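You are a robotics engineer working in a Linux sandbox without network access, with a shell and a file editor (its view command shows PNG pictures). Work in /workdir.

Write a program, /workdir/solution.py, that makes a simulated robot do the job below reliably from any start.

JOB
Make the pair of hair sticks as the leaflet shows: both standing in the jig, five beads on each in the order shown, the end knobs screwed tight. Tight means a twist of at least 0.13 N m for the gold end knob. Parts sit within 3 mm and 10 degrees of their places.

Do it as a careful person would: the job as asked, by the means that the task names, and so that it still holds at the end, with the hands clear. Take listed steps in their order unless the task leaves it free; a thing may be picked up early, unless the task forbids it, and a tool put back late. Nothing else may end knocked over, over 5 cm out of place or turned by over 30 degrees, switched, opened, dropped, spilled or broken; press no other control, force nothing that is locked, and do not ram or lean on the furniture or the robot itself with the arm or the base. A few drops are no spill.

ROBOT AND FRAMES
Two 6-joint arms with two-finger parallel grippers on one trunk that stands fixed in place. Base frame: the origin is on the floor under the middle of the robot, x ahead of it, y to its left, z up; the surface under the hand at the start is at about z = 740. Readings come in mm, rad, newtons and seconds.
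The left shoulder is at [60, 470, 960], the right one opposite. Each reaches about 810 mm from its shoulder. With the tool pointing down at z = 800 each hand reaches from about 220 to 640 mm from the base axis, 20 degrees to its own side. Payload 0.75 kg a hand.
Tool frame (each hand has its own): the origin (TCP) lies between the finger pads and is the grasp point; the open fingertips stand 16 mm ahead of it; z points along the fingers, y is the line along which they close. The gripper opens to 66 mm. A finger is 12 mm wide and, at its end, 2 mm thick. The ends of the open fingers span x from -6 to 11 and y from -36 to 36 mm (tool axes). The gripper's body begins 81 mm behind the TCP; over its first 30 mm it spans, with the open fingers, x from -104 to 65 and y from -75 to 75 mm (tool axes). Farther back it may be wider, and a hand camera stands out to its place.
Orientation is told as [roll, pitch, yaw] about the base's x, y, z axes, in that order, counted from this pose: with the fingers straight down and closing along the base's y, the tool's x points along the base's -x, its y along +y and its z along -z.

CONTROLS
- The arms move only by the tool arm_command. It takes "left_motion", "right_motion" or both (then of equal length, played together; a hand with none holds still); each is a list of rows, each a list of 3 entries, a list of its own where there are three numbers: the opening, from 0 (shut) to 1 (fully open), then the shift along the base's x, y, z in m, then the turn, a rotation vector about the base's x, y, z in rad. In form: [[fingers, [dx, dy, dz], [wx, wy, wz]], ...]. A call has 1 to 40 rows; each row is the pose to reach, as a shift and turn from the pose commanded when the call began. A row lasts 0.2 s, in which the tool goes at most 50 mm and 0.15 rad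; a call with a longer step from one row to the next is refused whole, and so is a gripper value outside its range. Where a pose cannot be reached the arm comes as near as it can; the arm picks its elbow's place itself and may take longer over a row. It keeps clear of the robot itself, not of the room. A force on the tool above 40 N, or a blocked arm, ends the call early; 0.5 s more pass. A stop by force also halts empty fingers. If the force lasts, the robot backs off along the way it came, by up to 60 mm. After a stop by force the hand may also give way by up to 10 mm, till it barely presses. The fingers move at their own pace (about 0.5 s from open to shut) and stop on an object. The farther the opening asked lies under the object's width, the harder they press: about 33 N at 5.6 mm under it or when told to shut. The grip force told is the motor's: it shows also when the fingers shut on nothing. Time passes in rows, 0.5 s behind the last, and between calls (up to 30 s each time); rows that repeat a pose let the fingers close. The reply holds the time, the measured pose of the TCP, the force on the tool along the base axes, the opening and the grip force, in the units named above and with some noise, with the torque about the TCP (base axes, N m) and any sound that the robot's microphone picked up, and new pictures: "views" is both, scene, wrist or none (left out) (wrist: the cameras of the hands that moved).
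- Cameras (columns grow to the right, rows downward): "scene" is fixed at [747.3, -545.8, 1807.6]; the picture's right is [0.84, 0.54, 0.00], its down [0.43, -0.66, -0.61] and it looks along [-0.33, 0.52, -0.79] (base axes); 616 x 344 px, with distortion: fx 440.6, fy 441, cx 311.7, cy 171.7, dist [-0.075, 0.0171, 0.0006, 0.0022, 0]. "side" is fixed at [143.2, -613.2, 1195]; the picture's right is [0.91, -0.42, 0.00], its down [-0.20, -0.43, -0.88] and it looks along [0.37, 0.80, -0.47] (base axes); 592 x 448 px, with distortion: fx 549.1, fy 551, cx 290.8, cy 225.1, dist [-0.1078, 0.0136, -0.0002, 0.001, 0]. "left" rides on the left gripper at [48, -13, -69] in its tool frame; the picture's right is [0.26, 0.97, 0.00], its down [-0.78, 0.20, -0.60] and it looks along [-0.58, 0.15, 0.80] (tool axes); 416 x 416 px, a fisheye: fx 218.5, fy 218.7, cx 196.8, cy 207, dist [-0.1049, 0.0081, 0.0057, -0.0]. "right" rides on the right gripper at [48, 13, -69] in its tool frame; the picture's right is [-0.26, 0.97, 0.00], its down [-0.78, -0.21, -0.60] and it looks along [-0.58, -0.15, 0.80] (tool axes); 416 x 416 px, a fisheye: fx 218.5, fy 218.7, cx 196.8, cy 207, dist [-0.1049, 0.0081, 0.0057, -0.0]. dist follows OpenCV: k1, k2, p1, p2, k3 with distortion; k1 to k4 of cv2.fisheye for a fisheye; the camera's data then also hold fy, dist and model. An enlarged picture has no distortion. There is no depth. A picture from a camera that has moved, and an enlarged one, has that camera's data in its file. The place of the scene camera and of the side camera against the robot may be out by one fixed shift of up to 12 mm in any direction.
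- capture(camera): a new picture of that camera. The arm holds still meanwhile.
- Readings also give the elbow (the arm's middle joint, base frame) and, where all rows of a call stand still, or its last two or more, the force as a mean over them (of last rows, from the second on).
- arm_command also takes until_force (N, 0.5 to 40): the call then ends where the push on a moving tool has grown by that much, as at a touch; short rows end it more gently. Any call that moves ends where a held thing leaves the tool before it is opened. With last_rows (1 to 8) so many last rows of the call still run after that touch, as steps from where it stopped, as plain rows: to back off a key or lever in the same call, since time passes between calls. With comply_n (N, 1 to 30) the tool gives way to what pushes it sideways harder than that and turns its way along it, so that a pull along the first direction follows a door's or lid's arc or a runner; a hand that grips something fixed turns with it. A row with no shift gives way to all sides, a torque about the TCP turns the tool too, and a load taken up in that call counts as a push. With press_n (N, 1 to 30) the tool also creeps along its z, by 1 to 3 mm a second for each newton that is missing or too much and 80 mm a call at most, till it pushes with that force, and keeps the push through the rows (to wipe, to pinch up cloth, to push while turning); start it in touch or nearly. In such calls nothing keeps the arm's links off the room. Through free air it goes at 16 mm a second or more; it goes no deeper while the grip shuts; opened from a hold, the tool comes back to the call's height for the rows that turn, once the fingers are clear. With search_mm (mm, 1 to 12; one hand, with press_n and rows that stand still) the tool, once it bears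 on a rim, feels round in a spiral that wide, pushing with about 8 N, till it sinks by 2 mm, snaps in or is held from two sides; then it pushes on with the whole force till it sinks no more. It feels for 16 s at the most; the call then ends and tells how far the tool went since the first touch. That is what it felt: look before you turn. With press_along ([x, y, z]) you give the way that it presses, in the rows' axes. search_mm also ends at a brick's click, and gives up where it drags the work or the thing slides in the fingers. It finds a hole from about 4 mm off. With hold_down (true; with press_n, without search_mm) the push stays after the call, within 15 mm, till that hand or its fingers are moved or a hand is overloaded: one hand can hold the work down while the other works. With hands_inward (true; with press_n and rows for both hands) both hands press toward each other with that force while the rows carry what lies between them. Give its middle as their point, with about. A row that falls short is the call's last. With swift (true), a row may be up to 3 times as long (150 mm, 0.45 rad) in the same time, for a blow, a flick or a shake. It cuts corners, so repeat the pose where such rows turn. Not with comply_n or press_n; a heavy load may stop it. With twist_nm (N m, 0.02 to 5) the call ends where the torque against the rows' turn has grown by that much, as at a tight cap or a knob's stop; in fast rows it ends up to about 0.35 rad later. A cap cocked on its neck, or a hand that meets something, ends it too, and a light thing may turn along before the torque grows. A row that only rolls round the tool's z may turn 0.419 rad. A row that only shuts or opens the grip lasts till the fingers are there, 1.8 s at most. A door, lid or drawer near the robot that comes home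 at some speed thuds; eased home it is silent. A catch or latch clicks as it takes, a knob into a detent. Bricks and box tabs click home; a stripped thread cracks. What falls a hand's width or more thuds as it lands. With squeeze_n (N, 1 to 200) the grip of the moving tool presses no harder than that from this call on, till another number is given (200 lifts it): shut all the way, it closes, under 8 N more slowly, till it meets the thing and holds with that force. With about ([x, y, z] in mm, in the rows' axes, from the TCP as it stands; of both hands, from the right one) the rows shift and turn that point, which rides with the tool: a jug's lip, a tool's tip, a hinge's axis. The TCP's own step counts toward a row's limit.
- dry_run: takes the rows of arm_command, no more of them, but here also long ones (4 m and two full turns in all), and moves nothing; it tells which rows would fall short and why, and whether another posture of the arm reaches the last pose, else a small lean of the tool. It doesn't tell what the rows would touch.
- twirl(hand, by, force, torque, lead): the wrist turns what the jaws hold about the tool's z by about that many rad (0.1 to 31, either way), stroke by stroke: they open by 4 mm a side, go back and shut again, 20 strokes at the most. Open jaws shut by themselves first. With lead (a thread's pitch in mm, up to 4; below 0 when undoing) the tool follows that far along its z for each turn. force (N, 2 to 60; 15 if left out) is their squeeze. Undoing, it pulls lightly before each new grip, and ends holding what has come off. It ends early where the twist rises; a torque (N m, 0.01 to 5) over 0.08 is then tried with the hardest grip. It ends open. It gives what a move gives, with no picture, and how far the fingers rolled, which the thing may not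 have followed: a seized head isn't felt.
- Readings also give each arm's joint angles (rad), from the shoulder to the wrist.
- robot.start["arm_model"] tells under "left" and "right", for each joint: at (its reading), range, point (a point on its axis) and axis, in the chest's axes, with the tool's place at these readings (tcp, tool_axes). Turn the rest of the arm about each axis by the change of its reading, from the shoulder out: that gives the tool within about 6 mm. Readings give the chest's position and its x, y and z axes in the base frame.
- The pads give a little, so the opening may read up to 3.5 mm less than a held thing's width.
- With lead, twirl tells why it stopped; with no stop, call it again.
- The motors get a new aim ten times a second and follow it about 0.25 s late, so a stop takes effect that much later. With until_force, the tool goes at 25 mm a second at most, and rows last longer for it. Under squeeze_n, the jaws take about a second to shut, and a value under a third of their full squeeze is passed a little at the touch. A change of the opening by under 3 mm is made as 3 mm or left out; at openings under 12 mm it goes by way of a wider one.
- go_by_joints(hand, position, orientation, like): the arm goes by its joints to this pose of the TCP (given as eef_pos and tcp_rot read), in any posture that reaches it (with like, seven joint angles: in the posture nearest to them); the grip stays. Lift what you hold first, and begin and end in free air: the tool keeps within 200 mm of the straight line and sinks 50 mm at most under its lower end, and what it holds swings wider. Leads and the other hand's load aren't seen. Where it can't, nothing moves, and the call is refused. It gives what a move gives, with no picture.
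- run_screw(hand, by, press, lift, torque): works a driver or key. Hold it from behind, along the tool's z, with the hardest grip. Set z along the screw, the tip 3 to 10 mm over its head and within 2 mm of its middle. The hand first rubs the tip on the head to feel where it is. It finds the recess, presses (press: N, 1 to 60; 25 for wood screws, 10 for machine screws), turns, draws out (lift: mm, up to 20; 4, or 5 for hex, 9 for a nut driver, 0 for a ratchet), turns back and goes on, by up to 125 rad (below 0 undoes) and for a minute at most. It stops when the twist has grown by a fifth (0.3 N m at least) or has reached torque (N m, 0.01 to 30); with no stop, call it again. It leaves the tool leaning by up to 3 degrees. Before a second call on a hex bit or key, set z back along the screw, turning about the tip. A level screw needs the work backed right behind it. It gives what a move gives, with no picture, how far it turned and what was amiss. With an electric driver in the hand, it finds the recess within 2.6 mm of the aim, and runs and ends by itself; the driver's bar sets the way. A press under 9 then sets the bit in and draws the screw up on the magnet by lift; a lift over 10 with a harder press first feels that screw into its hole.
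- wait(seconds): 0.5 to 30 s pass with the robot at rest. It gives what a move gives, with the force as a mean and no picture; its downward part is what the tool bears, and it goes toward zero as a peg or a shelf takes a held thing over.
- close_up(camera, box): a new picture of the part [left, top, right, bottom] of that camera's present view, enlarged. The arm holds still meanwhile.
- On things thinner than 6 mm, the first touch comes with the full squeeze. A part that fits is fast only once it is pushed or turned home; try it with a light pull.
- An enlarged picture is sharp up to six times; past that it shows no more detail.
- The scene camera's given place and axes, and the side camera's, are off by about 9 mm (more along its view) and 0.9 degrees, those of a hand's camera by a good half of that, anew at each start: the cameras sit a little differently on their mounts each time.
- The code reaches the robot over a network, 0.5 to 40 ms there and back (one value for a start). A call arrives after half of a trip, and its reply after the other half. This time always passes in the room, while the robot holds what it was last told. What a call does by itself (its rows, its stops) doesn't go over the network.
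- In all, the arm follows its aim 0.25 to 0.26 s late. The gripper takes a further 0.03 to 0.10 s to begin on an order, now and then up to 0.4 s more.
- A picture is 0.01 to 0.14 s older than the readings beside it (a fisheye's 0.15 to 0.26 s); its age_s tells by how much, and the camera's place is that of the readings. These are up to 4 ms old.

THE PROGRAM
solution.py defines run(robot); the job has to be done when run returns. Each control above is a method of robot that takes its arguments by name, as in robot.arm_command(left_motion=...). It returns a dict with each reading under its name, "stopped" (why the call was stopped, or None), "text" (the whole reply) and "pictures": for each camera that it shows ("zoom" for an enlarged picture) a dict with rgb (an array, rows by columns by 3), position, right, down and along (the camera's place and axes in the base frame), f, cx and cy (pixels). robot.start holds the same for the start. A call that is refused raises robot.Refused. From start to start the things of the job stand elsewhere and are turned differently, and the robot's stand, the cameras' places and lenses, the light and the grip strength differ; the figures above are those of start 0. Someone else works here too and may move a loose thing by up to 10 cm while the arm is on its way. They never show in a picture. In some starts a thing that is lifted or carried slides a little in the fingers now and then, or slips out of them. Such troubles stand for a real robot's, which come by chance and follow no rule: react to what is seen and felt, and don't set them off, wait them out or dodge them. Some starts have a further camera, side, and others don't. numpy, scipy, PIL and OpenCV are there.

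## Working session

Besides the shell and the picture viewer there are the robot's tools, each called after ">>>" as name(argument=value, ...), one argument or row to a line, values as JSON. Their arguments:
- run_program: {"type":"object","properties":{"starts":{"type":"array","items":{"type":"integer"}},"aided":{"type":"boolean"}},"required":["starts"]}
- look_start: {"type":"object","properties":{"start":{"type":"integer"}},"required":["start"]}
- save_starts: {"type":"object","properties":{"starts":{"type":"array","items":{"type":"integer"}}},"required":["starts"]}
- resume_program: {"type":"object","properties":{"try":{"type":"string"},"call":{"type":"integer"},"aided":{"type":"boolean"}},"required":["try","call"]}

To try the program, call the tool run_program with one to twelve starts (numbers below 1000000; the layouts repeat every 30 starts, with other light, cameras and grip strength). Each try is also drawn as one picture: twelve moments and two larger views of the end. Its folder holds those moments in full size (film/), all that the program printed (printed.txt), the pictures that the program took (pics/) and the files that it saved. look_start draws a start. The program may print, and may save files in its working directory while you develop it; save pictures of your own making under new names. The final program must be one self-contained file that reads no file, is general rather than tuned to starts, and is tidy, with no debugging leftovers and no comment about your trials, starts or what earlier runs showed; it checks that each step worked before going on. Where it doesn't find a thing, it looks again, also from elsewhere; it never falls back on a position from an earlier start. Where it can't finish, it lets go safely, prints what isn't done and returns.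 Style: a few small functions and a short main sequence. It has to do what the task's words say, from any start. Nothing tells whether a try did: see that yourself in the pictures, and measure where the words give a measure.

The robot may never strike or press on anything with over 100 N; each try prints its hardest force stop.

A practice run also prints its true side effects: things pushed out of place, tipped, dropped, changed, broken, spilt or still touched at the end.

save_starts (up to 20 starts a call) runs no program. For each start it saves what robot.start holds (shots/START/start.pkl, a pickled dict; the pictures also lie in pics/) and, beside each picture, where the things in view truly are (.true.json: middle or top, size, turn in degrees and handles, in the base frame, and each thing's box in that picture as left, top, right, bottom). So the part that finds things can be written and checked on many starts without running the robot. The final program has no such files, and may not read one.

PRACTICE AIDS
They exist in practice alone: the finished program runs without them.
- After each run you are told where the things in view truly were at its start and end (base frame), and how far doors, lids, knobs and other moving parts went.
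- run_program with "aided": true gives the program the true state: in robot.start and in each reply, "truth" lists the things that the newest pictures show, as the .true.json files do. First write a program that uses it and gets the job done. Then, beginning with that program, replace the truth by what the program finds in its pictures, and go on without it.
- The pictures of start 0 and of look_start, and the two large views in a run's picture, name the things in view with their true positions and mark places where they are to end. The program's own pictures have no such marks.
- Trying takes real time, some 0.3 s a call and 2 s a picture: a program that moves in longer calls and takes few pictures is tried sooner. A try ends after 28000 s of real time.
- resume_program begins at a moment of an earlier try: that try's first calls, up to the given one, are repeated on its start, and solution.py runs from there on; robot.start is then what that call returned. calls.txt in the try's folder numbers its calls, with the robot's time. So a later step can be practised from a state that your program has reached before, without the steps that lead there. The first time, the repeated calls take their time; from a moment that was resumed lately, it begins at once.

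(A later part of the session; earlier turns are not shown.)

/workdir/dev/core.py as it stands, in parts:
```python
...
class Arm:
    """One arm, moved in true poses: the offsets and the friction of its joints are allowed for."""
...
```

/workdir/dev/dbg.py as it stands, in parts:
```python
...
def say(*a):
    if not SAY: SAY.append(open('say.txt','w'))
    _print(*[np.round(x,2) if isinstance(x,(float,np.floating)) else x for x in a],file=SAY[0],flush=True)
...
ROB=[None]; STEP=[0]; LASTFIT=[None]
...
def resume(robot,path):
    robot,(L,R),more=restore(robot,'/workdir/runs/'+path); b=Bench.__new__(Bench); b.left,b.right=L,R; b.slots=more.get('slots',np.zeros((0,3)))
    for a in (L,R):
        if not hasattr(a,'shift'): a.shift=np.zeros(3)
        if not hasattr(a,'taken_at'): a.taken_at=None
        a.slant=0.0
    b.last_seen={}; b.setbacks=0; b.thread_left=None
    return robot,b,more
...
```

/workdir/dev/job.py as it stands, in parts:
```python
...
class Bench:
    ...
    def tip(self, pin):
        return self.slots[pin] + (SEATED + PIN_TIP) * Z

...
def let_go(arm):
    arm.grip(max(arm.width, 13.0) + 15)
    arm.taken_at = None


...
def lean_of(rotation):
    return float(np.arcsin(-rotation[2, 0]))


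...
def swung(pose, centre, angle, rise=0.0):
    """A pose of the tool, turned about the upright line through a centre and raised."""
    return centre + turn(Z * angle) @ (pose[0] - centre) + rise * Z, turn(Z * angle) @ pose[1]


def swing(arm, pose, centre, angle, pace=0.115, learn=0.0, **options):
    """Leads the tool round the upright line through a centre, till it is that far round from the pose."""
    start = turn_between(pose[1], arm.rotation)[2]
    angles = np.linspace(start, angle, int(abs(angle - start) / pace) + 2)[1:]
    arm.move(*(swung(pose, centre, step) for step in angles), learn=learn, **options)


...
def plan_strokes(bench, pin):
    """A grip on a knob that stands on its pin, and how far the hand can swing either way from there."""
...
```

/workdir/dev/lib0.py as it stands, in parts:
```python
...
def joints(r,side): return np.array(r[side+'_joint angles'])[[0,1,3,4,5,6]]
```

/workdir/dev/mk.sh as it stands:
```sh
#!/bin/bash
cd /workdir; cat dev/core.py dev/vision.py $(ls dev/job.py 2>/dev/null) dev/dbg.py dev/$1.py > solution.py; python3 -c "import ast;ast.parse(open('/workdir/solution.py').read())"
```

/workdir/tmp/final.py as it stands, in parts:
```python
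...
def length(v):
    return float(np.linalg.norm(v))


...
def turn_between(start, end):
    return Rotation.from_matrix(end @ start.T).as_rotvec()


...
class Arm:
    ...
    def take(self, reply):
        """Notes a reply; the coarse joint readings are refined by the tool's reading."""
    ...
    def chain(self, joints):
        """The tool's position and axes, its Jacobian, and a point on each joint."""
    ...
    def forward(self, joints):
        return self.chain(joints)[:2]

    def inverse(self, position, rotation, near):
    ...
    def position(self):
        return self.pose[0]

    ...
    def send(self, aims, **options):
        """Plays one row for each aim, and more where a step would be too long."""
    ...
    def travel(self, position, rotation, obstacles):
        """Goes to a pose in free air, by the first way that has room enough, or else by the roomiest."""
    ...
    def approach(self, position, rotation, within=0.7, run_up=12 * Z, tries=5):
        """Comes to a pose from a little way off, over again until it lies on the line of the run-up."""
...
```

```bash
cd /workdir; for s in 182 202 191; do echo == $s; grep -E "STEP|caught" runs/070_start$s/say.txt | awk '/caught/ || $NF>1985' ; done; grep -h stairs runs/068_*/say.txt
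```

```text
== 182
caught at 175.0
STEP 0 sq 33 ang 2.0 tq 0.01 rel -25 moved 116 total 2000
STEP 0 sq 8 ang 0.5 tq -0.00 rel -51 moved 26 total 2026
STEP 0 sq 8 ang 0.5 tq 0.03 rel -78 moved 27 total 2053
STEP 0 sq 8 ang 0.5 tq 0.02 rel -106 moved 28 total 2081
STEP 0 sq 9 ang 0.5 tq 0.08 rel -115 moved 9 total 2090
STEP 0 sq 9 ang 0.5 tq 0.02 rel -116 moved 1 total 2091
STEP 0 sq 9 ang 0.5 tq 0.04 rel -116 moved 0 total 2091
STEP 0 sq 13 ang 0.4 tq -0.02 rel -117 moved 1 total 2092
STEP 0 sq 16 ang 0.4 tq 0.02 rel -119 moved 2 total 2094
STEP 0 sq 19 ang 0.4 tq 0.00 rel -121 moved 2 total 2096
STEP 0 sq 32 ang -0.3 tq 0.07 rel -109 moved -12 total 2084
STEP 0 sq 20 ang 0.5 tq -0.01 rel -117 moved 8 total 2092
STEP 0 sq 20 ang 0.4 tq 0.05 rel -121 moved 4 total 2096
STEP 0 sq 21 ang 0.4 tq 0.07 rel -122 moved 1 total 2097
STEP 0 sq 33 ang -0.3 tq 0.00 rel -109 moved -13 total 2084
STEP 0 sq 20 ang 0.5 tq 0.00 rel -117 moved 8 total 2092
STEP 0 sq 33 ang 0.4 tq 0.16 rel -128 moved 11 total 2103
STEP 0 sq 33 ang 0.4 tq 0.16 rel -129 moved 1 total 2104
STEP 0 sq 33 ang 0.4 tq 0.21 rel -129 moved 0 total 2104
STEP 0 sq 33 ang -0.3 tq -0.05 rel -129 moved 0 total 2104
STEP 0 sq 33 ang 0.5 tq 0.15 rel -129 moved 0 total 2104
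STEP 0 sq 33 ang 0.4 tq 0.18 rel -129 moved 0 total 2104
caught at -93.0
STEP 1 sq 34 ang 1.4 tq 0.01 rel 68 moved 79 total 1999
STEP 1 sq 9 ang 0.5 tq -0.02 rel 40 moved 28 total 2027
STEP 1 sq 7 ang 0.5 tq 0.01 rel 12 moved 28 total 2055
STEP 1 sq 9 ang 0.5 tq -0.04 rel -19 moved 31 total 2086
STEP 1 sq 9 ang 0.5 tq 0.06 rel -31 moved 12 total 2098
STEP 1 sq 9 ang 0.5 tq 0.00 rel -31 moved 0 total 2098
STEP 1 sq 9 ang 0.5 tq 0.05 rel -32 moved 1 total 2099
STEP 1 sq 12 ang 0.4 tq -0.00 rel -33 moved 1 total 2100
STEP 1 sq 15 ang 0.4 tq 0.07 rel -36 moved 3 total 2103
STEP 1 sq 19 ang 0.4 tq 0.00 rel -48 moved 12 total 2115
STEP 1 sq 34 ang -0.3 tq -0.07 rel -37 moved -11 total 2104
STEP 1 sq 20 ang 0.5 tq 0.01 rel -41 moved 4 total 2108
STEP 1 sq 22 ang 0.4 tq 0.08 rel -50 moved 9 total 2117
STEP 1 sq 22 ang 0.4 tq 0.10 rel -49 moved -1 total 2116
STEP 1 sq 33 ang -0.3 tq -0.02 rel -41 moved -8 total 2108
STEP 1 sq 24 ang 0.5 tq 0.02 rel -49 moved 8 total 2116
STEP 1 sq 33 ang 0.4 tq 0.11 rel -49 moved 0 total 2116
STEP 1 sq 34 ang 0.4 tq 0.13 rel -49 moved 0 total 2116
STEP 1 sq 33 ang 0.4 tq 0.07 rel -49 moved 0 total 2116
STEP 1 sq 32 ang -0.3 tq -0.08 rel -37 moved -12 total 2104
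STEP 1 sq 33 ang 0.5 tq 0.03 rel -49 moved 12 total 2116
STEP 1 sq 33 ang 0.4 tq 0.16 rel -49 moved 0 total 2116
== 202
caught at 104.0
STEP 0 sq 33 ang 1.4 tq 0.04 rel -94 moved 78 total 1998
STEP 0 sq 8 ang 0.5 tq 0.07 rel -121 moved 27 total 2025
STEP 0 sq 8 ang 0.5 tq -0.01 rel -150 moved 29 total 2054
STEP 0 sq 9 ang 0.5 tq 0.03 rel -177 moved 27 total 2081
STEP 0 sq 9 ang 0.5 tq 0.01 rel 162 moved 21 total 2102
STEP 0 sq 9 ang 0.5 tq 0.07 rel 162 moved 0 total 2102
STEP 0 sq 8 ang 0.5 tq 0.03 rel 161 moved 1 total 2103
STEP 0 sq 11 ang 0.4 tq 0.04 rel 158 moved 3 total 2106
STEP 0 sq 15 ang 0.4 tq 0.05 rel 153 moved 5 total 2111
STEP 0 sq 19 ang 0.4 tq 0.14 rel 148 moved 5 total 2116
STEP 0 sq 33 ang -0.3 tq -0.13 rel 155 moved -7 total 2109
STEP 0 sq 19 ang 0.5 tq 0.07 rel 146 moved 9 total 2118
STEP 0 sq 22 ang 0.4 tq 0.04 rel 145 moved 1 total 2119
STEP 0 sq 22 ang 0.4 tq 0.12 rel 146 moved -1 total 2118
STEP 0 sq 32 ang -0.3 tq 0.02 rel 156 moved -10 total 2108
STEP 0 sq 23 ang 0.5 tq 0.13 rel 146 moved 10 total 2118
STEP 0 sq 33 ang 0.4 tq 0.16 rel 145 moved 1 total 2119
STEP 0 sq 33 ang 0.4 tq 0.16 rel 146 moved -1 total 2118
STEP 0 sq 32 ang 0.4 tq 0.14 rel 146 moved 0 total 2118
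STEP 0 sq 33 ang -0.3 tq -0.10 rel 155 moved -9 total 2109
STEP 0 sq 33 ang 0.5 tq 0.16 rel 145 moved 10 total 2119
STEP 0 sq 33 ang 0.4 tq 0.17 rel 146 moved -1 total 2118
caught at 167.0
STEP 1 sq 33 ang 1.4 tq 0.01 rel -28 moved 74 total 1995
STEP 1 sq 9 ang 0.5 tq 0.06 rel -54 moved 26 total 2021
STEP 1 sq 9 ang 0.5 tq 0.01 rel -82 moved 28 total 2049
STEP 1 sq 8 ang 0.5 tq 0.03 rel -111 moved 29 total 2078
STEP 1 sq 8 ang 0.5 tq 0.05 rel -125 moved 14 total 2092
STEP 1 sq 9 ang 0.5 tq 0.04 rel -125 moved 0 total 2092
STEP 1 sq 9 ang 0.5 tq 0.04 rel -125 moved 0 total 2092
STEP 1 sq 12 ang 0.4 tq 0.12 rel -127 moved 2 total 2094
STEP 1 sq 16 ang 0.4 tq 0.06 rel -129 moved 2 total 2096
STEP 1 sq 19 ang 0.4 tq 0.10 rel -131 moved 2 total 2098
STEP 1 sq 33 ang -0.3 tq 0.01 rel -123 moved -8 total 2090
STEP 1 sq 19 ang 0.5 tq 0.06 rel -131 moved 8 total 2098
STEP 1 sq 19 ang 0.4 tq 0.09 rel -131 moved 0 total 2098
STEP 1 sq 23 ang 0.4 tq 0.20 rel -132 moved 1 total 2099
STEP 1 sq 33 ang -0.3 tq 0.00 rel -123 moved -9 total 2090
STEP 1 sq 21 ang 0.5 tq 0.08 rel -132 moved 9 total 2099
STEP 1 sq 34 ang 0.4 tq 0.14 rel -135 moved 3 total 2102
STEP 1 sq 33 ang 0.4 tq 0.11 rel -135 moved 0 total 2102
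STEP 1 sq 33 ang 0.4 tq 0.11 rel -135 moved 0 total 2102
STEP 1 sq 32 ang -0.3 tq -0.05 rel -128 moved -7 total 2095
STEP 1 sq 32 ang 0.5 tq 0.18 rel -136 moved 8 total 2103
STEP 1 sq 33 ang 0.4 tq 0.17 rel -136 moved 0 total 2103
== 191
caught at nan
STEP 0 sq 26 ang 2.2 tq -0.02 rel nan moved nan total nan
STEP 0 sq 14 ang 0.5 tq 0.01 rel nan moved nan total nan
STEP 0 sq 7 ang 0.5 tq 0.01 rel nan moved nan total nan
STEP 0 sq 13 ang 0.5 tq 0.02 rel nan moved nan total nan
STEP 0 sq 16 ang 0.5 tq 0.02 rel nan moved nan total nan
STEP 0 sq 7 ang 0.5 tq -0.02 rel nan moved nan total nan
STEP 0 sq 18 ang 0.5 tq 0.03 rel nan moved nan total nan
STEP 0 sq 7 ang 0.5 tq -0.02 rel nan moved nan total nan
STEP 0 sq 18 ang 0.5 tq 0.03 rel nan moved nan total nan
STEP 0 sq 13 ang 0.5 tq -0.00 rel nan moved nan total nan
STEP 0 sq 14 ang 0.5 tq 0.01 rel nan moved nan total nan
STEP 0 sq 20 ang 0.5 tq 0.01 rel nan moved nan total nan
STEP 0 sq 7 ang 0.5 tq 0.03 rel nan moved nan total nan
STEP 0 sq 18 ang 0.5 tq 0.00 rel nan moved nan total nan
STEP 0 sq 19 ang 0.5 tq -0.04 rel nan moved nan total nan
STEP 0 sq 26 ang 0.4 tq 0.01 rel nan moved nan total nan
STEP 0 sq 0 ang 0.4 tq 0.01 rel nan moved nan total nan
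STEP 0 sq 20 ang 0.4 tq -0.03 rel nan moved nan total nan
STEP 0 sq 26 ang -0.3 tq 0.04 rel nan moved nan total nan
STEP 0 sq 0 ang 0.5 tq 0.04 rel nan moved nan total nan
STEP 0 sq 13 ang 0.4 tq -0.00 rel nan moved nan total nan
STEP 0 sq 5 ang 0.4 tq 0.00 rel nan moved nan total nan
STEP 0 sq 26 ang -0.3 tq -0.01 rel nan moved nan total nan
STEP 0 sq 0 ang 0.5 tq 0.05 rel nan moved nan total nan
STEP 0 sq 26 ang 0.4 tq -0.02 rel nan moved nan total nan
STEP 0 sq 26 ang 0.4 tq 0.02 rel nan moved nan total nan
STEP 0 sq 26 ang 0.4 tq -0.01 rel nan moved nan total nan
STEP 0 sq 26 ang -0.3 tq 0.01 rel nan moved nan total nan
STEP 0 sq 26 ang 0.5 tq -0.02 rel nan moved nan total nan
STEP 0 sq 26 ang 0.4 tq 0.01 rel nan moved nan total nan
caught at 10.0
STEP 1 sq 33 ang 1.5 tq -0.01 rel 171 moved 84 total 1999
STEP 1 sq 8 ang 0.5 tq 0.04 rel 144 moved 27 total 2026
STEP 1 sq 9 ang 0.5 tq 0.00 rel 116 moved 28 total 2054
STEP 1 sq 7 ang 0.5 tq 0.00 rel 89 moved 27 total 2081
STEP 1 sq 9 ang 0.5 tq 0.02 rel 73 moved 16 total 2097
STEP 1 sq 9 ang 0.5 tq 0.01 rel 72 moved 1 total 2098
STEP 1 sq 9 ang 0.5 tq 0.01 rel 72 moved 0 total 2098
STEP 1 sq 11 ang 0.4 tq -0.02 rel 68 moved 4 total 2102
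STEP 1 sq 14 ang 0.4 tq -0.00 rel 65 moved 3 total 2105
STEP 1 sq 20 ang 0.4 tq 0.09 rel 60 moved 5 total 2110
STEP 1 sq 33 ang -0.3 tq -0.05 rel 71 moved -11 total 2099
STEP 1 sq 19 ang 0.5 tq 0.09 rel 61 moved 10 total 2109
STEP 1 sq 22 ang 0.4 tq 0.06 rel 54 moved 7 total 2116
STEP 1 sq 23 ang 0.4 tq 0.09 rel 54 moved 0 total 2116
STEP 1 sq 33 ang -0.3 tq -0.16 rel 59 moved -5 total 2111
STEP 1 sq 22 ang 0.5 tq 0.03 rel 54 moved 5 total 2116
STEP 1 sq 33 ang 0.4 tq 0.13 rel 54 moved 0 total 2116
STEP 1 sq 33 ang 0.4 tq 0.18 rel 54 moved 0 total 2116
STEP 1 sq 33 ang 0.4 tq 0.16 rel 54 moved 0 total 2116
STEP 1 sq 33 ang -0.3 tq -0.11 rel 58 moved -4 total 2112
STEP 1 sq 33 ang 0.5 tq 0.17 rel 54 moved 4 total 2116
STEP 1 sq 33 ang 0.4 tq 0.14 rel 53 moved 1 total 2117
stairs 0 65.0 -33/33:15 -33/33:38 14/14:23 14/14:14 20/19:9 21/21:0 23/24:0 26/27:0 33/33:0 33/33:0
stairs 1 -83.0 -34/33:0 -33/33:0 15/16:-1 16/15:0 19/20:0 20/20:0 24/23:0 25/26:0 33/33:-1 32/33:-1
stairs 0 -146.0 -33/33:1 -33/33:1 15/15:1 15/14:1 19/19:1 20/18:1 21/20:1 26/26:1 33/33:1 33/33:1
stairs 1 -52.0 -33/32:15 -33/33:37 14/14:24 14/14:16 19/20:3 19/20:0 23/24:0 26/27:0 33/33:0 34/33:0
stairs 0 61.0 -33/33:15 -33/33:37 14/14:22 16/16:11 19/19:9 22/21:7 22/22:6 24/23:5 33/32:0 33/33:-1
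stairs 1 6.0 -33/33:9 -33/33:31 15/15:19 14/14:7 19/18:3 22/22:0 22/22:0 24/24:0 33/32:0 33/33:1
stairs 0 -131.0 -33/33:0 -33/33:1 14/14:0 14/15:0 19/19:0 22/19:0 23/23:1 22/23:0 33/33:-1 33/33:0
stairs 1 50.0 -33/33:10 -33/33:33 15/15:23 15/16:11 20/20:4 20/20:0 22/22:0 26/26:0 34/32:0 33/33:0
stairs 0 45.0 -34/33:7 -33/33:29 15/15:21 14/15:11 19/20:-1 22/21:-1 22/22:-1 26/25:-1 33/33:-1 32/33:-1
stairs 1 -123.0 -32/33:1 -33/33:1 14/15:0 16/16:1 19/18:0 19/20:0 22/24:0 25/26:0 33/33:0 33/26:0
stairs 0 48.0 -32/34:6 -33/33:28 15/14:20 14/14:11 19/20:3 20/20:0 22/23:-1 22/22:0 33/33:0 33/33:-1
stairs 1 -135.0 -33/33:0 -33/33:1 15/14:0 15/14:1 19/19:0 21/20:0 22/21:0 25/25:1 34/33:0 33/33:0
stairs 0 -123.0 -33/33:1 -33/33:1 14/14:1 16/16:1 19/19:1 19/19:1 24/24:1 26/26:1 33/32:0 33/33:0
stairs 1 76.0 -33/33:15 -33/33:38 14/14:23 15/15:11 19/18:8 21/21:8 24/23:0 22/20:0 33/33:0 34/33:0
stairs 0 -119.0 -34/33:14 -32/33:35 15/15:21 15/14:12 20/19:11 20/20:7 23/22:-1 22/21:0 32/33:-1 33/33:-1
stairs 1 -134.0 -34/33:0 -33/33:0 14/13:0 15/14:0 20/20:0 22/21:-1 22/21:0 27/26:0 33/33:0 33/33:0
stairs 0 53.0 -33/33:8 -33/33:26 15/15:20 15/15:11 20/20:4 20/20:1 23/23:0 26/26:-1 33/33:-1 33/33:-1
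stairs 1 -119.0 -33/34:0 -33/33:0 15/15:0 15/15:0 20/20:0 20/21:0 23/23:0 26/27:0 33/33:-1 33/33:-2
stairs 0 -146.0 -33/33:12 -33/33:36 17/16:19 14/14:12 19/19:8 20/20:8 22/22:7 26/25:6 33/33:0 33/34:0
stairs 1 -155.0 -33/32:0 -33/33:-1 15/15:0 14/14:0 20/20:0 19/20:0 24/23:0 25/25:0 33/33:-1 33/33:-1
stairs 0 -148.0 -33/33:0 -33/34:0 16/16:0 13/16:0 20/19:0 19/20:0 23/22:0 25/24:0 33/33:0 33/33:0
stairs 1 32.0 -33/33:17 -32/32:39 16/15:21 14/14:14 19/19:12 22/21:9 20/20:9 25/25:0 33/33:0 34/33:0
stairs 0 -129.0 -33/33:0 -33/33:1 15/15:0 15/16:0 19/19:0 21/21:0 23/23:1 22/22:1 34/33:0 33/33:0
stairs 1 76.0 -33/33:11 -33/33:33 15/15:20 14/14:10 20/19:9 20/20:5 21/20:-1 23/22:-1 33/33:0 32/33:-1
```

```bash
cd /workdir; for e in 38 39 40 41; do echo "== e$e"; cat dev/e$e.py; done; for r in 065 066 067 069; do echo == $r; cat runs/${r}_start170/printed.txt | head -50; done
```

```text
== e38
def yaw(arm,tip,label=''):
    r=arm.robot.capture(camera='scene'); out=[]
    T=r['truth']
    if not any('knob' in t['name'] and length(np.array(t['centre'])-tip)<12 for t in T): T=arm.robot.capture(camera='left')['truth']
    for t in T:
        if ('knob' in t['name'] or 'stick' in t['name'] or 'purple' in t['name']) and length((np.array(t['centre'])-tip)[:2])<12: out.append((t['name'][:6],t['yaw'],t['centre']))
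    say('   YAW',label,out)
def strokes(arm,g,tip,n,label,reach=0.2,pace=0.04):
    for k in range(n):
        stroke(arm,g,tip,reach,0.6,pace); yaw(arm,tip,label)
def main(robot):
    robot,bench,_=resume(robot,'064_start170/ck_15.pkl'); ROB[0]=robot
    arm=bench.left; pin=0; tip=bench.tip(pin)
    grip,reach=plan_strokes(bench,pin); arm.opening=30.
    say('lean',lean_of(grip[1]),tip); yaw(arm,tip,'start')
    arm.travel(grip[0]+35*Z,grip[1],bench.obstacles); arm.approach(*grip)
    strokes(arm,grip,tip,2,'tips')
    shift_by(arm,45*Z)
    rot=attitude(arm.heading_to(tip),0.72)
    for depth in (10,5,0,-5):
        g=(tip+(KNOB_HOME+2.0)*Z-rot@(0,0,depth),rot)
        say('### depth',depth,arm.posture(*g))
        arm.opening=34.; arm.travel(g[0]+35*Z,g[1],bench.obstacles)
        arm.approach(*g); snap(arm,'side',tip,30)
        strokes(arm,g,tip,3,'depth %d'%depth)
        shift_by(arm,45*Z)
== e39
def t6(arm):
    z=arm.forward(arm.joints)[1][:,2]
    return float(np.dot(arm.reply['left_ft_torque'],z)/z[2])
def raw(arm,g,tip,a0,a1,pace):
    path=arm.route([swung(g,tip,a) for a in np.linspace(a0,a1,int(abs(a1-a0)/pace)+1)[1:]],30.)
    path,aims,ways=np.array(path)-arm.offsets,[],np.zeros(6)
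    for last,joints in zip([arm.joints,*path],path):
        ways=np.clip(ways+(joints-last)/0.001,-1,1); aims.append(arm.aim_for(joints,ways))
    return aims
def test(arm,g,tip,sq,n,pace=0.04):
    out=[]
    for k in range(n):
        swing(arm,g,tip,0.2,learn=0.4)
        if length(arm.position-swung(g,tip,0.2)[0])>2: arm.approach(*swung(g,tip,0.2))
        if sq: arm.grip(0,squeeze_n=sq); arm.grip(0)
        aims=raw(arm,g,tip,0.2,-0.2,pace); h=len(aims)//2
        arm.send(aims[:h]); a=t6(arm); arm.send(aims[h:]); b=t6(arm); f=arm.reply['left_grasp_force']; w=arm.width
        out.append((a,b))
        let_go(arm)
    out=np.array(out); say('sq',sq,f,w,'mid',out[:,0],'end',out[:,1],'mean',np.round(out.mean(0)*1000))
def main(robot):
    robot,bench,_=resume(robot,'064_start170/ck_15.pkl'); ROB[0]=robot
    arm=bench.left; pin=0; tip=bench.tip(pin)
    grip,reach=plan_strokes(bench,pin); arm.opening=30.
    arm.travel(grip[0]+35*Z,grip[1],bench.obstacles); arm.approach(*grip)
    for sq in (0,10,20,200,0): test(arm,grip,tip,sq,5)
    shift_by(arm,45*Z)
    rot=attitude(arm.heading_to(tip),0.72)
    g=(tip+(KNOB_HOME+3.5)*Z-rot@(0,0,7),rot)
    arm.opening=30.; arm.travel(g[0]+35*Z,g[1],bench.obstacles); arm.approach(*g)
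    for sq in (0,200): test(arm,g,tip,sq,5)
== e40
def yaw(arm,tip,label=''):
    r=arm.robot.capture(camera='left'); T=r['truth']; out={}
    for t in T:
        if length((np.array(t['centre'])-tip)[:2])<12: out[t['name']]=t
    k=out.get('gold end knob',{}).get('yaw',np.nan); s=out.get('brown hair stick',{}).get('yaw',np.nan)
    say('   YAW',label,k,s,'rel',(k-s+180)%360-180,'z',out.get('gold end knob',{}).get('centre'))
def turn_by(arm,g,tip,a0,a1,sq,pace=0.04):
    swing(arm,g,tip,a0,learn=0.4)
    if length(arm.position-swung(g,tip,a0)[0])>2: arm.approach(*swung(g,tip,a0))
    arm.grip(0,squeeze_n=sq); arm.grip(0); f=arm.reply['left_grasp_force']
    swing(arm,g,tip,a1,pace,twist_nm=0.6)
    w=arm.width; let_go(arm); yaw(arm,tip,'sq %.0f w %.1f %+.1f'%(f,w,a1-a0))
def main(robot):
    robot,bench,_=resume(robot,'064_start170/ck_15.pkl'); ROB[0]=robot
    arm=bench.left; pin=0; tip=bench.tip(pin)
    grip,reach=plan_strokes(bench,pin); arm.opening=30.
    arm.travel(grip[0]+35*Z,grip[1],bench.obstacles); arm.approach(*grip); yaw(arm,tip,'start')
    for sq in (12,18,24,30,200): turn_by(arm,grip,tip,-0.2,0.2,sq)
    for sq in (10,10,10,10,10,10,15,15,20,20,25,25,30,30,200,200,200): turn_by(arm,grip,tip,0.25,-0.25,sq)
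== e41
def yaw(arm,tip,label=''):
    r=arm.robot.capture(camera='left'); T=r['truth']; out={}
    for t in T:
        if length((np.array(t['centre'])-tip)[:2])<12: out[t['name']]=t
    k=out.get('gold end knob',{}).get('yaw',np.nan); s=out.get('brown hair stick',{}).get('yaw',np.nan)
    say('   YAW',label,k,s,'rel',(k-s+180)%360-180,'purple',out.get('purple drum bead',{}).get('yaw'),{a:b for a,b in out.get('gold end knob',{}).items() if a in('centre','tilt','foot_top_z')})
    return out
def turn_by(arm,g,tip,a0,a1,sq,pace=0.04):
    swing(arm,g,tip,a0,learn=0.4)
    if length(arm.position-swung(g,tip,a0)[0])>2: arm.approach(*swung(g,tip,a0))
    arm.grip(0,squeeze_n=sq); arm.grip(0); f=arm.reply['left_grasp_force']
    swing(arm,g,tip,a1,pace,twist_nm=0.6); z=arm.forward(arm.joints)[1][:,2]; t=arm.reply['left_ft_torque']@z/z[2]
    w=arm.width; let_go(arm); yaw(arm,tip,'sq %.0f w %.1f %+.1f tq %.2f'%(f,w,a1-a0,t))
def main(robot):
    robot,bench,_=resume(robot,'064_start170/ck_15.pkl'); ROB[0]=robot
    arm=bench.left; pin=1; tip=bench.tip(pin)
    grip,reach=plan_strokes(bench,pin); arm.opening=30.
    arm.travel(grip[0]+35*Z,grip[1],bench.obstacles); arm.approach(*grip); say(yaw(arm,tip,'start')['gold end knob'])
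    for sq in (16,20,24,200,200,200,200): turn_by(arm,grip,tip,-0.2,0.2,sq)
    for sq in (10,10,10,10,15,15,20,20,25,25,200,200): turn_by(arm,grip,tip,0.25,-0.25,sq)
== 065
== 066
== 067
== 069
```

```bash
cd /workdir; for r in 065 066 067 069; do echo == $r; cat runs/${r}_start170/say.txt | cut -c1-200 | grep -v '^grip' | head -70; done
```

```text
== 065
lean 0.3 [470.86 138.6  937.06]
   YAW start [('purple', -91.0, [474.0, 140.0, 925.0]), ('brown ', 90.0, [473.0, 140.0, 841.0]), ('gold e', 136.0, [474.0, 140.0, 941.0])]
stroke 0.6 0.2 -0.2 0.11 False 14.6 [-1.37 -0.06  0.04]
   YAW tips [('purple', -99.0, [472.0, 141.0, 925.0]), ('brown ', 86.0, [472.0, 140.0, 841.0]), ('gold e', 132.0, [472.0, 140.0, 941.0])]
stroke 0.6 0.2 -0.2 0.11 False 14.6 [-0.84 -0.85  1.03]
   YAW tips [('purple', -100.0, [472.0, 141.0, 925.0]), ('brown ', 86.0, [472.0, 140.0, 841.0]), ('gold e', 132.0, [472.0, 140.0, 941.0])]
### depth 10 [ 0.68  0.22  1.83  0.    0.37 -0.  ]
stroke 0.6 0.2 -0.2 0.08 False 14.6 [-0.78 -0.85 -0.41]
   YAW depth 10 [('purple', -105.0, [472.0, 140.0, 925.0]), ('brown ', 86.0, [472.0, 140.0, 841.0]), ('gold e', 132.0, [472.0, 140.0, 941.0])]
stroke 0.6 0.2 -0.2 0.12 False 14.6 [-0.78 -1.76  0.84]
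   YAW depth 10 [('purple', -106.0, [472.0, 140.0, 925.0]), ('brown ', 86.0, [472.0, 140.0, 841.0]), ('gold e', 132.0, [472.0, 140.0, 941.0])]
stroke 0.6 0.2 -0.2 0.19 False 14.6 [-0.98 -0.93  0.85]
   YAW depth 10 [('purple', -108.0, [472.0, 140.0, 925.0]), ('brown ', 86.0, [472.0, 140.0, 841.0]), ('gold e', 132.0, [472.0, 140.0, 941.0])]
### depth 5 [ 0.68  0.24  1.82  0.    0.36 -0.  ]
stroke 0.6 0.2 -0.19 0.18 False 14.6 [-0.24 -0.56  0.61]
   YAW depth 5 [('purple', -110.0, [472.0, 141.0, 925.0]), ('brown ', 86.0, [472.0, 140.0, 841.0]), ('gold e', 132.0, [472.0, 141.0, 941.0])]
stroke 0.6 0.2 -0.2 0.03 False 14.6 [-0.32 -0.86  0.5 ]
   YAW depth 5 [('purple', -114.0, [472.0, 141.0, 925.0]), ('brown ', 86.0, [472.0, 140.0, 841.0]), ('gold e', 132.0, [472.0, 140.0, 941.0])]
stroke 0.6 0.2 -0.2 0.15 False 14.6 [-0.72 -0.32  0.11]
   YAW depth 5 [('purple', -131.0, [472.0, 142.0, 925.0]), ('brown ', 86.0, [472.0, 140.0, 841.0]), ('gold e', 132.0, [472.0, 141.0, 941.0])]
### depth 0 [ 0.68  0.25  1.81  0.    0.36 -0.  ]
stroke 0.6 0.2 -0.2 0.16 False 14.3 [-0.49 -0.8   1.26]
   YAW depth 0 [('purple', -133.0, [472.0, 141.0, 925.0]), ('brown ', 86.0, [472.0, 140.0, 841.0]), ('gold e', 132.0, [472.0, 141.0, 941.0])]
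stroke 0.6 0.2 -0.2 -0.02 False 14.3 [-0.47 -1.29  0.68]
   YAW depth 0 [('purple', -154.0, [472.0, 140.0, 925.0]), ('brown ', 86.0, [472.0, 140.0, 841.0]), ('gold e', 132.0, [472.0, 141.0, 941.0])]
stroke 0.6 0.2 -0.2 0.05 False 13.9 [-0.09 -0.62  0.4 ]
   YAW depth 0 [('purple', -166.0, [472.0, 142.0, 925.0]), ('brown ', 86.0, [472.0, 140.0, 841.0]), ('gold e', 132.0, [472.0, 141.0, 941.0])]
### depth -5 [ 0.68  0.27  1.81  0.    0.35 -0.  ]
stroke 0.6 0.2 -0.2 -0.05 False 12.2 [-0.75 -1.    0.29]
   YAW depth -5 [('purple', -176.0, [470.0, 142.0, 925.0]), ('brown ', 91.0, [471.0, 140.0, 841.0]), ('gold e', 137.0, [470.0, 142.0, 941.0])]
stroke 0.6 0.2 -0.19 0.19 False 11.6 [-0.18 -0.29  0.35]
   YAW depth -5 [('purple', 158.0, [471.0, 140.0, 925.0]), ('brown ', 89.0, [472.0, 140.0, 841.0]), ('gold e', 135.0, [472.0, 140.0, 941.0])]
stroke 0.6 0.2 -0.2 0.21 False 12.2 [ 0.17 -0.79  1.34]
   YAW depth -5 [('purple', 149.0, [471.0, 140.0, 925.0]), ('brown ', 86.0, [472.0, 140.0, 841.0]), ('gold e', 132.0, [472.0, 140.0, 941.0])]
cpu 3.82
== 066
sq 0 0.1 66.0 mid [ 0.01  0.01 -0.02  0.01 -0.01] end [-0.06  0.01 -0.    0.04 -0.02] mean [-2. -7.]
sq 10 7.7 15.3 mid [0.01 0.05 0.04 0.04 0.02] end [0.04 0.06 0.07 0.04 0.05] mean [30. 50.]
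sq 20 18.6 15.0 mid [0.07 0.05 0.04 0.1  0.05] end [0.09 0.11 0.06 0.07 0.1 ] mean [62. 86.]
sq 200 33.2 14.6 mid [0.13 0.09 0.04 0.12 0.13] end [0.12 0.1  0.17 0.1  0.09] mean [105. 117.]
sq 0 0.1 65.6 mid [ 0.02 -0.03 -0.01 -0.    0.02] end [-0.03 -0.02 -0.05 -0.01  0.01] mean [  0. -19.]
sq 0 0.0 65.6 mid [-0.08 -0.   -0.01 -0.02 -0.1 ] end [-0.05 -0.03 -0.02 -0.04 -0.09] mean [-45. -47.]
sq 200 32.8 15.0 mid [0.06 0.04 0.08 0.08 0.1 ] end [0.1  0.07 0.04 0.12 0.08] mean [73. 82.]
cpu 1.98
== 067
   YAW start 136.0 90.0 rel 46.0 z [474.0, 140.0, 941.0]
   YAW sq 10 w 15.3 +0.4 140.0 94.0 rel 46.0 z [472.0, 140.0, 941.0]
   YAW sq 16 w 15.0 +0.4 141.0 94.0 rel 47.0 z [472.0, 139.0, 941.0]
   YAW sq 19 w 15.0 +0.4 144.0 94.0 rel 50.0 z [472.0, 141.0, 941.0]
   YAW sq 33 w 15.0 +0.4 164.0 94.0 rel 70.0 z [472.0, 141.0, 941.0]
   YAW sq 33 w 14.6 +0.4 -175.0 91.0 rel 94.0 z [474.0, 141.0, 941.0]
   YAW sq 9 w 15.3 -0.5 161.0 89.0 rel 72.0 z [471.0, 140.0, 941.0]
   YAW sq 8 w 15.6 -0.5 150.0 86.0 rel 64.0 z [472.0, 141.0, 941.0]
   YAW sq 8 w 15.6 -0.5 150.0 86.0 rel 64.0 z [472.0, 141.0, 941.0]
   YAW sq 8 w 15.6 -0.5 150.0 86.0 rel 64.0 z [472.0, 141.0, 941.0]
   YAW sq 10 w 15.3 -0.5 148.0 86.0 rel 62.0 z [472.0, 140.0, 941.0]
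   YAW sq 8 w 15.6 -0.5 148.0 86.0 rel 62.0 z [472.0, 141.0, 941.0]
   YAW sq 16 w 15.3 -0.5 142.0 86.0 rel 56.0 z [472.0, 141.0, 941.0]
   YAW sq 13 w 15.3 -0.5 146.0 90.0 rel 56.0 z [473.0, 140.0, 941.0]
   YAW sq 20 w 15.0 -0.5 137.0 86.0 rel 51.0 z [472.0, 141.0, 941.0]
   YAW sq 20 w 15.0 -0.5 136.0 86.0 rel 50.0 z [472.0, 140.0, 941.0]
   YAW sq 23 w 15.0 -0.5 134.0 86.0 rel 48.0 z [472.0, 141.0, 941.0]
   YAW sq 21 w 15.0 -0.5 137.0 90.0 rel 47.0 z [472.0, 140.0, 941.0]
   YAW sq 33 w 14.6 -0.5 132.0 86.0 rel 46.0 z [472.0, 140.0, 941.0]
   YAW sq 33 w 14.6 -0.5 132.0 86.0 rel 46.0 z [472.0, 140.0, 941.0]
   YAW sq 33 w 14.6 -0.5 134.0 88.0 rel 46.0 z [473.0, 140.0, 941.0]
   YAW sq 33 w 14.6 -0.5 132.0 86.0 rel 46.0 z [472.0, 140.0, 941.0]
   YAW sq 33 w 14.6 -0.5 132.0 86.0 rel 46.0 z [472.0, 140.0, 941.0]
cpu 1.76
== 069
   YAW start 163.0 90.0 rel 73.0 purple -53.0 {'centre': [472.0, 220.0, 941.0], 'tilt': 0, 'foot_top_z': [932.0, 949.0]}
{'name': 'gold end knob', 'centre': [472.0, 220.0, 941.0], 'size': [16.0, 16.0, 18.0], 'yaw': 163.0, 'tilt': 0, 'foot_top_z': [932.0, 949.0]}
   YAW sq 14 w 15.3 +0.4 tq -0.10 167.0 94.0 rel 73.0 purple -49.0 {'centre': [472.0, 221.0, 941.0], 'tilt': 0, 'foot_top_z': [932.0, 949.0]}
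   YAW sq 19 w 15.0 +0.4 tq -0.06 167.0 94.0 rel 73.0 purple -50.0 {'centre': [472.0, 221.0, 941.0], 'tilt': 0, 'foot_top_z': [932.0, 949.0]}
   YAW sq 20 w 15.0 +0.4 tq -0.06 165.0 92.0 rel 73.0 purple -48.0 {'centre': [472.0, 220.0, 941.0], 'tilt': 0, 'foot_top_z': [932.0, 949.0]}
   YAW sq 33 w 15.0 +0.4 tq -0.10 167.0 94.0 rel 73.0 purple -46.0 {'centre': [472.0, 221.0, 941.0], 'tilt': 0, 'foot_top_z': [932.0, 949.0]}
   YAW sq 33 w 15.0 +0.4 tq -0.14 167.0 94.0 rel 73.0 purple -42.0 {'centre': [472.0, 221.0, 941.0], 'tilt': 0, 'foot_top_z': [932.0, 949.0]}
   YAW sq 33 w 15.0 +0.4 tq -0.15 167.0 94.0 rel 73.0 purple -43.0 {'centre': [472.0, 221.0, 941.0], 'tilt': 0, 'foot_top_z': [932.0, 949.0]}
   YAW sq 32 w 15.0 +0.4 tq -0.15 167.0 94.0 rel 73.0 purple -46.0 {'centre': [472.0, 221.0, 941.0], 'tilt': 0, 'foot_top_z': [932.0, 949.0]}
   YAW sq 9 w 15.6 -0.5 tq 0.05 159.0 86.0 rel 73.0 purple -55.0 {'centre': [472.0, 221.0, 941.0], 'tilt': 1, 'foot_top_z': [932.0, 949.0]}
   YAW sq 8 w 15.6 -0.5 tq 0.07 159.0 86.0 rel 73.0 purple -55.0 {'centre': [472.0, 221.0, 941.0], 'tilt': 0, 'foot_top_z': [932.0, 949.0]}
   YAW sq 8 w 15.6 -0.5 tq 0.04 160.0 87.0 rel 73.0 purple -56.0 {'centre': [472.0, 220.0, 941.0], 'tilt': 0, 'foot_top_z': [932.0, 949.0]}
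   YAW sq 10 w 15.3 -0.5 tq 0.07 159.0 86.0 rel 73.0 purple -58.0 {'centre': [472.0, 221.0, 941.0], 'tilt': 0, 'foot_top_z': [932.0, 949.0]}
   YAW sq 13 w 15.3 -0.5 tq 0.06 159.0 86.0 rel 73.0 purple -58.0 {'centre': [472.0, 221.0, 941.0], 'tilt': 0, 'foot_top_z': [932.0, 949.0]}
   YAW sq 12 w 15.3 -0.5 tq 0.01 159.0 86.0 rel 73.0 purple -60.0 {'centre': [472.0, 221.0, 941.0], 'tilt': 0, 'foot_top_z': [932.0, 949.0]}
   YAW sq 20 w 15.0 -0.5 tq 0.12 159.0 86.0 rel 73.0 purple -59.0 {'centre': [472.0, 220.0, 941.0], 'tilt': 0, 'foot_top_z': [932.0, 949.0]}
   YAW sq 19 w 15.3 -0.5 tq 0.09 159.0 86.0 rel 73.0 purple -62.0 {'centre': [472.0, 220.0, 941.0], 'tilt': 0, 'foot_top_z': [932.0, 949.0]}
   YAW sq 23 w 15.0 -0.5 tq 0.16 159.0 86.0 rel 73.0 purple -64.0 {'centre': [472.0, 220.0, 941.0], 'tilt': 0, 'foot_top_z': [932.0, 949.0]}
   YAW sq 23 w 15.0 -0.5 tq 0.09 160.0 87.0 rel 73.0 purple -68.0 {'centre': [472.0, 220.0, 941.0], 'tilt': 0, 'foot_top_z': [932.0, 949.0]}
   YAW sq 34 w 15.0 -0.5 tq 0.18 159.0 86.0 rel 73.0 purple -71.0 {'centre': [472.0, 220.0, 941.0], 'tilt': 0, 'foot_top_z': [932.0, 949.0]}
   YAW sq 33 w 15.0 -0.5 tq 0.19 160.0 87.0 rel 73.0 purple -74.0 {'centre': [472.0, 220.0, 941.0], 'tilt': 0, 'foot_top_z': [932.0, 949.0]}
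cpu 1.84
```

```bash
cd /workdir; sed -n 60,98p dev/dbg.py; cat > dev/e43.py <<'EOF'
KP=np.array([43.,265,227,10,37,10.4])
PUSH=[0.0]
_aim_for=Arm.aim_for
def aim_for(self,joints,ways):
    if PUSH[0]: joints=joints-self.chain(joints+self.offsets)[2][2]/1000*PUSH[0]/KP
    return _aim_for(self,joints,ways)
Arm.aim_for=aim_for
def yaw(arm,tip,label=''):
    r=arm.robot.capture(camera='left'); T=r['truth']; out={}
    for t in T:
        if length((np.array(t['centre'])-tip)[:2])<12: out[t['name']]=t
    k=out.get('gold end knob',{}).get('yaw',np.nan); s=out.get('brown hair stick',{}).get('yaw',np.nan)
    say('YAW',label,'| rel',(k-s+180)%360-180,'stick',s,'purple',out.get('purple drum bead',{}).get('yaw'),out.get('gold end knob',{}).get('centre'))
def tq(arm):
    z=arm.forward(arm.joints)[1][:,2]; return arm.reply['left_ft_torque']@z/z[2]
def go(arm,g,tip,a):
    swing(arm,g,tip,a,learn=0.4)
    if length(arm.position-swung(g,tip,a)[0])>1.2: arm.approach(*swung(g,tip,a))
def plain(arm,g,tip,r,pace,label,push=0.):
    go(arm,g,tip,r); z0=arm.position[2]
    arm.grip(0); w0=arm.width; z1=arm.position[2]; here=arm.joints.copy()
    if push:
        aims=[]
        for p in np.linspace(0,push,6)[1:]: PUSH[0]=p; aims.append(arm.aim_for(here,np.zeros(6)))
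        arm.send(aims+[aims[-1]])
    w1=arm.width; z2=arm.position[2]; f=arm.force
    try: swing(arm,g,tip,-r,pace,twist_nm=0.9)
    finally: PUSH[0]=0.
    w2=arm.width; t=tq(arm); z3=arm.position[2]; f2=arm.force
    if push: arm.send([arm.aim_for(arm.joints,np.zeros(6))]*4)
    let_go(arm); yaw(arm,tip,f'{label} w {w0:.1f} {w1:.1f} {w2:.1f} dz {z0-g[0][2]:.1f} {z1-g[0][2]:.1f} {z2-g[0][2]:.1f} {z3-g[0][2]:.1f} f {np.round(f)} {np.round(f2)} tq {t:.2f}')
def closing(arm,g,tip,r):
    go(arm,g,tip,r); arm.opening=0.
    swing(arm,g,tip,-r,0.115,twist_nm=0.9); w=arm.width; t=tq(arm)
    let_go(arm); yaw(arm,tip,f'closing w {w:.1f} tq {t:.2f}')
def swift(arm,g,tip,r):
    go(arm,g,tip,r); arm.grip(0)
    path=[arm.inverse(*swung(g,tip,a),arm.joints+arm.offsets)-arm.offsets for a in (0,-r,-r,-r)]
    aims=[arm.aim_for(j,np.zeros(6)) for j in path]
    rows=[[0.,((p-arm.aim[0])/1000).tolist(),turn_between(arm.aim[1],a).tolist()] for p,a in aims]
    arm.take(arm.robot.arm_command(left_motion=rows,swift=True)); arm.aim=aims[-1]; w=arm.width; t=tq(arm); st=arm.reply['stopped']
    let_go(arm); yaw(arm,tip,f'swift w {w:.1f} tq {t:.2f} {st}')
def main(robot):
    robot,bench,_=resume(robot,'064_start170/ck_15.pkl'); ROB[0]=robot
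    arm=bench.left; pin=1; tip=bench.tip(pin)
    grip,reach=plan_strokes(bench,pin); arm.opening=30.; say('reach',reach,'lean',lean_of(grip[1]))
    arm.travel(grip[0]+35*Z,grip[1],bench.obstacles); arm.approach(*grip); yaw(arm,tip,'start')
    plain(arm,grip,tip,0.2,0.04,'base')
    for _ in range(2): plain(arm,grip,tip,0.35,0.13,'fast')
    for _ in range(3): closing(arm,grip,tip,0.6)
    for _ in range(2): swift(arm,grip,tip,0.3)
    for push in (0.,10.,20.):
        for up in (5,6.5,8):
            g=(grip[0]+up*Z,grip[1])
            for _ in range(2): plain(arm,g,tip,0.15,0.04,f'up {up} push {push}',push)
EOF
dev/mk.sh e43
```

```text
import builtins
_print=builtins.print
def loud():
    global print
    def print(*a,**k):
        say('!!',*a,ROB[0].n,len(KEEP.get('notes',[]))); _print(STEP[0],*a,flush=True)
ROB=[None]; STEP=[0]; LASTFIT=[None]
_fit=fit_outline
def fit_outline(view,*a,**k):
    LASTFIT[0]=(a,k); return _fit(view,*a,**k)
def notes_sheet(K,sel,cols=6,size=None):
    ims=[]
    for i in sel:
        name,v,parts,pose,share=K['notes'][i]; v=dv(v)
        try: im=draw(v,parts,pose,k=1)
        except Exception: im=v.rgb.copy()
        cv2.putText(im,f'{i} {name} {share:.2f}',(5,30),0,1,(255,255,0),2); ims.append(im)
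    sheet(ims,cols,size)
def save(name,robot,bench,**more): checkpoint(name,robot,[bench.left,bench.right],slots=bench.slots,**more)
def resume(robot,path):
    robot,(L,R),more=restore(robot,'/workdir/runs/'+path); b=Bench.__new__(Bench); b.left,b.right=L,R; b.slots=more.get('slots',np.zeros((0,3)))
    for a in (L,R):
        if not hasattr(a,'shift'): a.shift=np.zeros(3)
        if not hasattr(a,'taken_at'): a.taken_at=None
        a.slant=0.0
    b.last_seen={}; b.setbacks=0; b.thread_left=None
    return robot,b,more
def work(robot,bench,first=0,last=99):
    ROB[0]=robot; loud()
    for i,(name,*step) in enumerate(steps()):
        if first<=i<last:
            STEP[0]=i; say('===',i,name,robot.t,robot.n,len(KEEP.get('notes',[])))
            if not attempt(bench,*step): print('FAILED',name); break
            save(f'{i}',robot,bench)
    attempt(bench,clear_hands,None); print('END',robot.t)

import traceback,sys
def oops():
    if not isinstance(sys.exc_info()[1],Trouble): traceback.print_exc(file=sys.stdout)
```

>>> resume_program(
  try="064_start170",
  call=971,
  aided=true,
)

```text
start 170: the program ran to its end; ended at 2697 s after 187 calls; force stops 0; side effects: none; picture: runs/071_start170/film.png
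truly, at the start (base frame, mm): brown hair stick middle [388.0, 402.0, 764.0], turned 0.0 degrees; gold spacer bead middle [424.0, -48.0, 748.0], turned -87.0 degrees; pink barrel bead middle [369.0, 41.0, 751.0], turned -87.0 degrees; white pearl bead middle [476.0, -91.0, 752.0], turned -87.0 degrees; teal faceted bead middle [421.0, -2.0, 751.0], turned -87.0 degrees; purple drum bead middle [376.0, -97.0, 749.0], turned -87.0 degrees; brown hair stick middle [436.0, 402.0, 764.0], turned 0.0 degrees; gold spacer bead middle [468.0, 47.0, 748.0], turned -87.0 degrees; pink barrel bead middle [426.0, -94.0, 751.0], turned -87.0 degrees; white pearl bead middle [371.0, -5.0, 752.0], turned -87.0 degrees; teal faceted bead middle [374.0, -51.0, 751.0], turned -87.0 degrees; purple drum bead middle [471.0, 1.0, 749.0], turned -87.0 degrees; gold end knob middle [548.0, 424.0, 757.0], turned -87.0 degrees; gold end knob middle [542.0, 367.0, 757.0], turned 139.0 degrees; orange barrel bead middle [419.0, 44.0, 751.0], turned -87.0 degrees; bead tray middle [422.0, -25.0, 744.0], turned -87.0 degrees
truly, at the end (base frame, mm): brown hair stick middle [472.0, 220.0, 841.0], turned 90.0 degrees; gold spacer bead middle [472.0, 221.0, 871.0], turned -13.0 degrees; pink barrel bead middle [472.0, 221.0, 883.0], turned -49.0 degrees; white pearl bead middle [474.0, 140.0, 898.0], turned -68.0 degrees; teal faceted bead middle [474.0, 140.0, 913.0], turned -84.0 degrees; purple drum bead middle [474.0, 140.0, 925.0], turned -91.0 degrees; brown hair stick middle [473.0, 140.0, 841.0], turned 90.0 degrees; gold spacer bead middle [474.0, 140.0, 871.0], turned -163.0 degrees; pink barrel bead middle [474.0, 140.0, 883.0], turned -84.0 degrees; white pearl bead middle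 [472.0, 221.0, 898.0], turned -40.0 degrees; teal faceted bead middle [471.0, 221.0, 913.0], turned -40.0 degrees; purple drum bead middle [471.0, 221.0, 925.0], turned -51.0 degrees; gold end knob middle [474.0, 140.0, 941.0], turned 136.0 degrees; gold end knob middle [471.0, 220.0, 941.0], turned 158.0 degrees; orange barrel bead middle [419.0, 44.0, 751.0], turned -87.0 degrees; leaflet middle [665.0, 68.0, 873.0], turned -86.0 degrees
```

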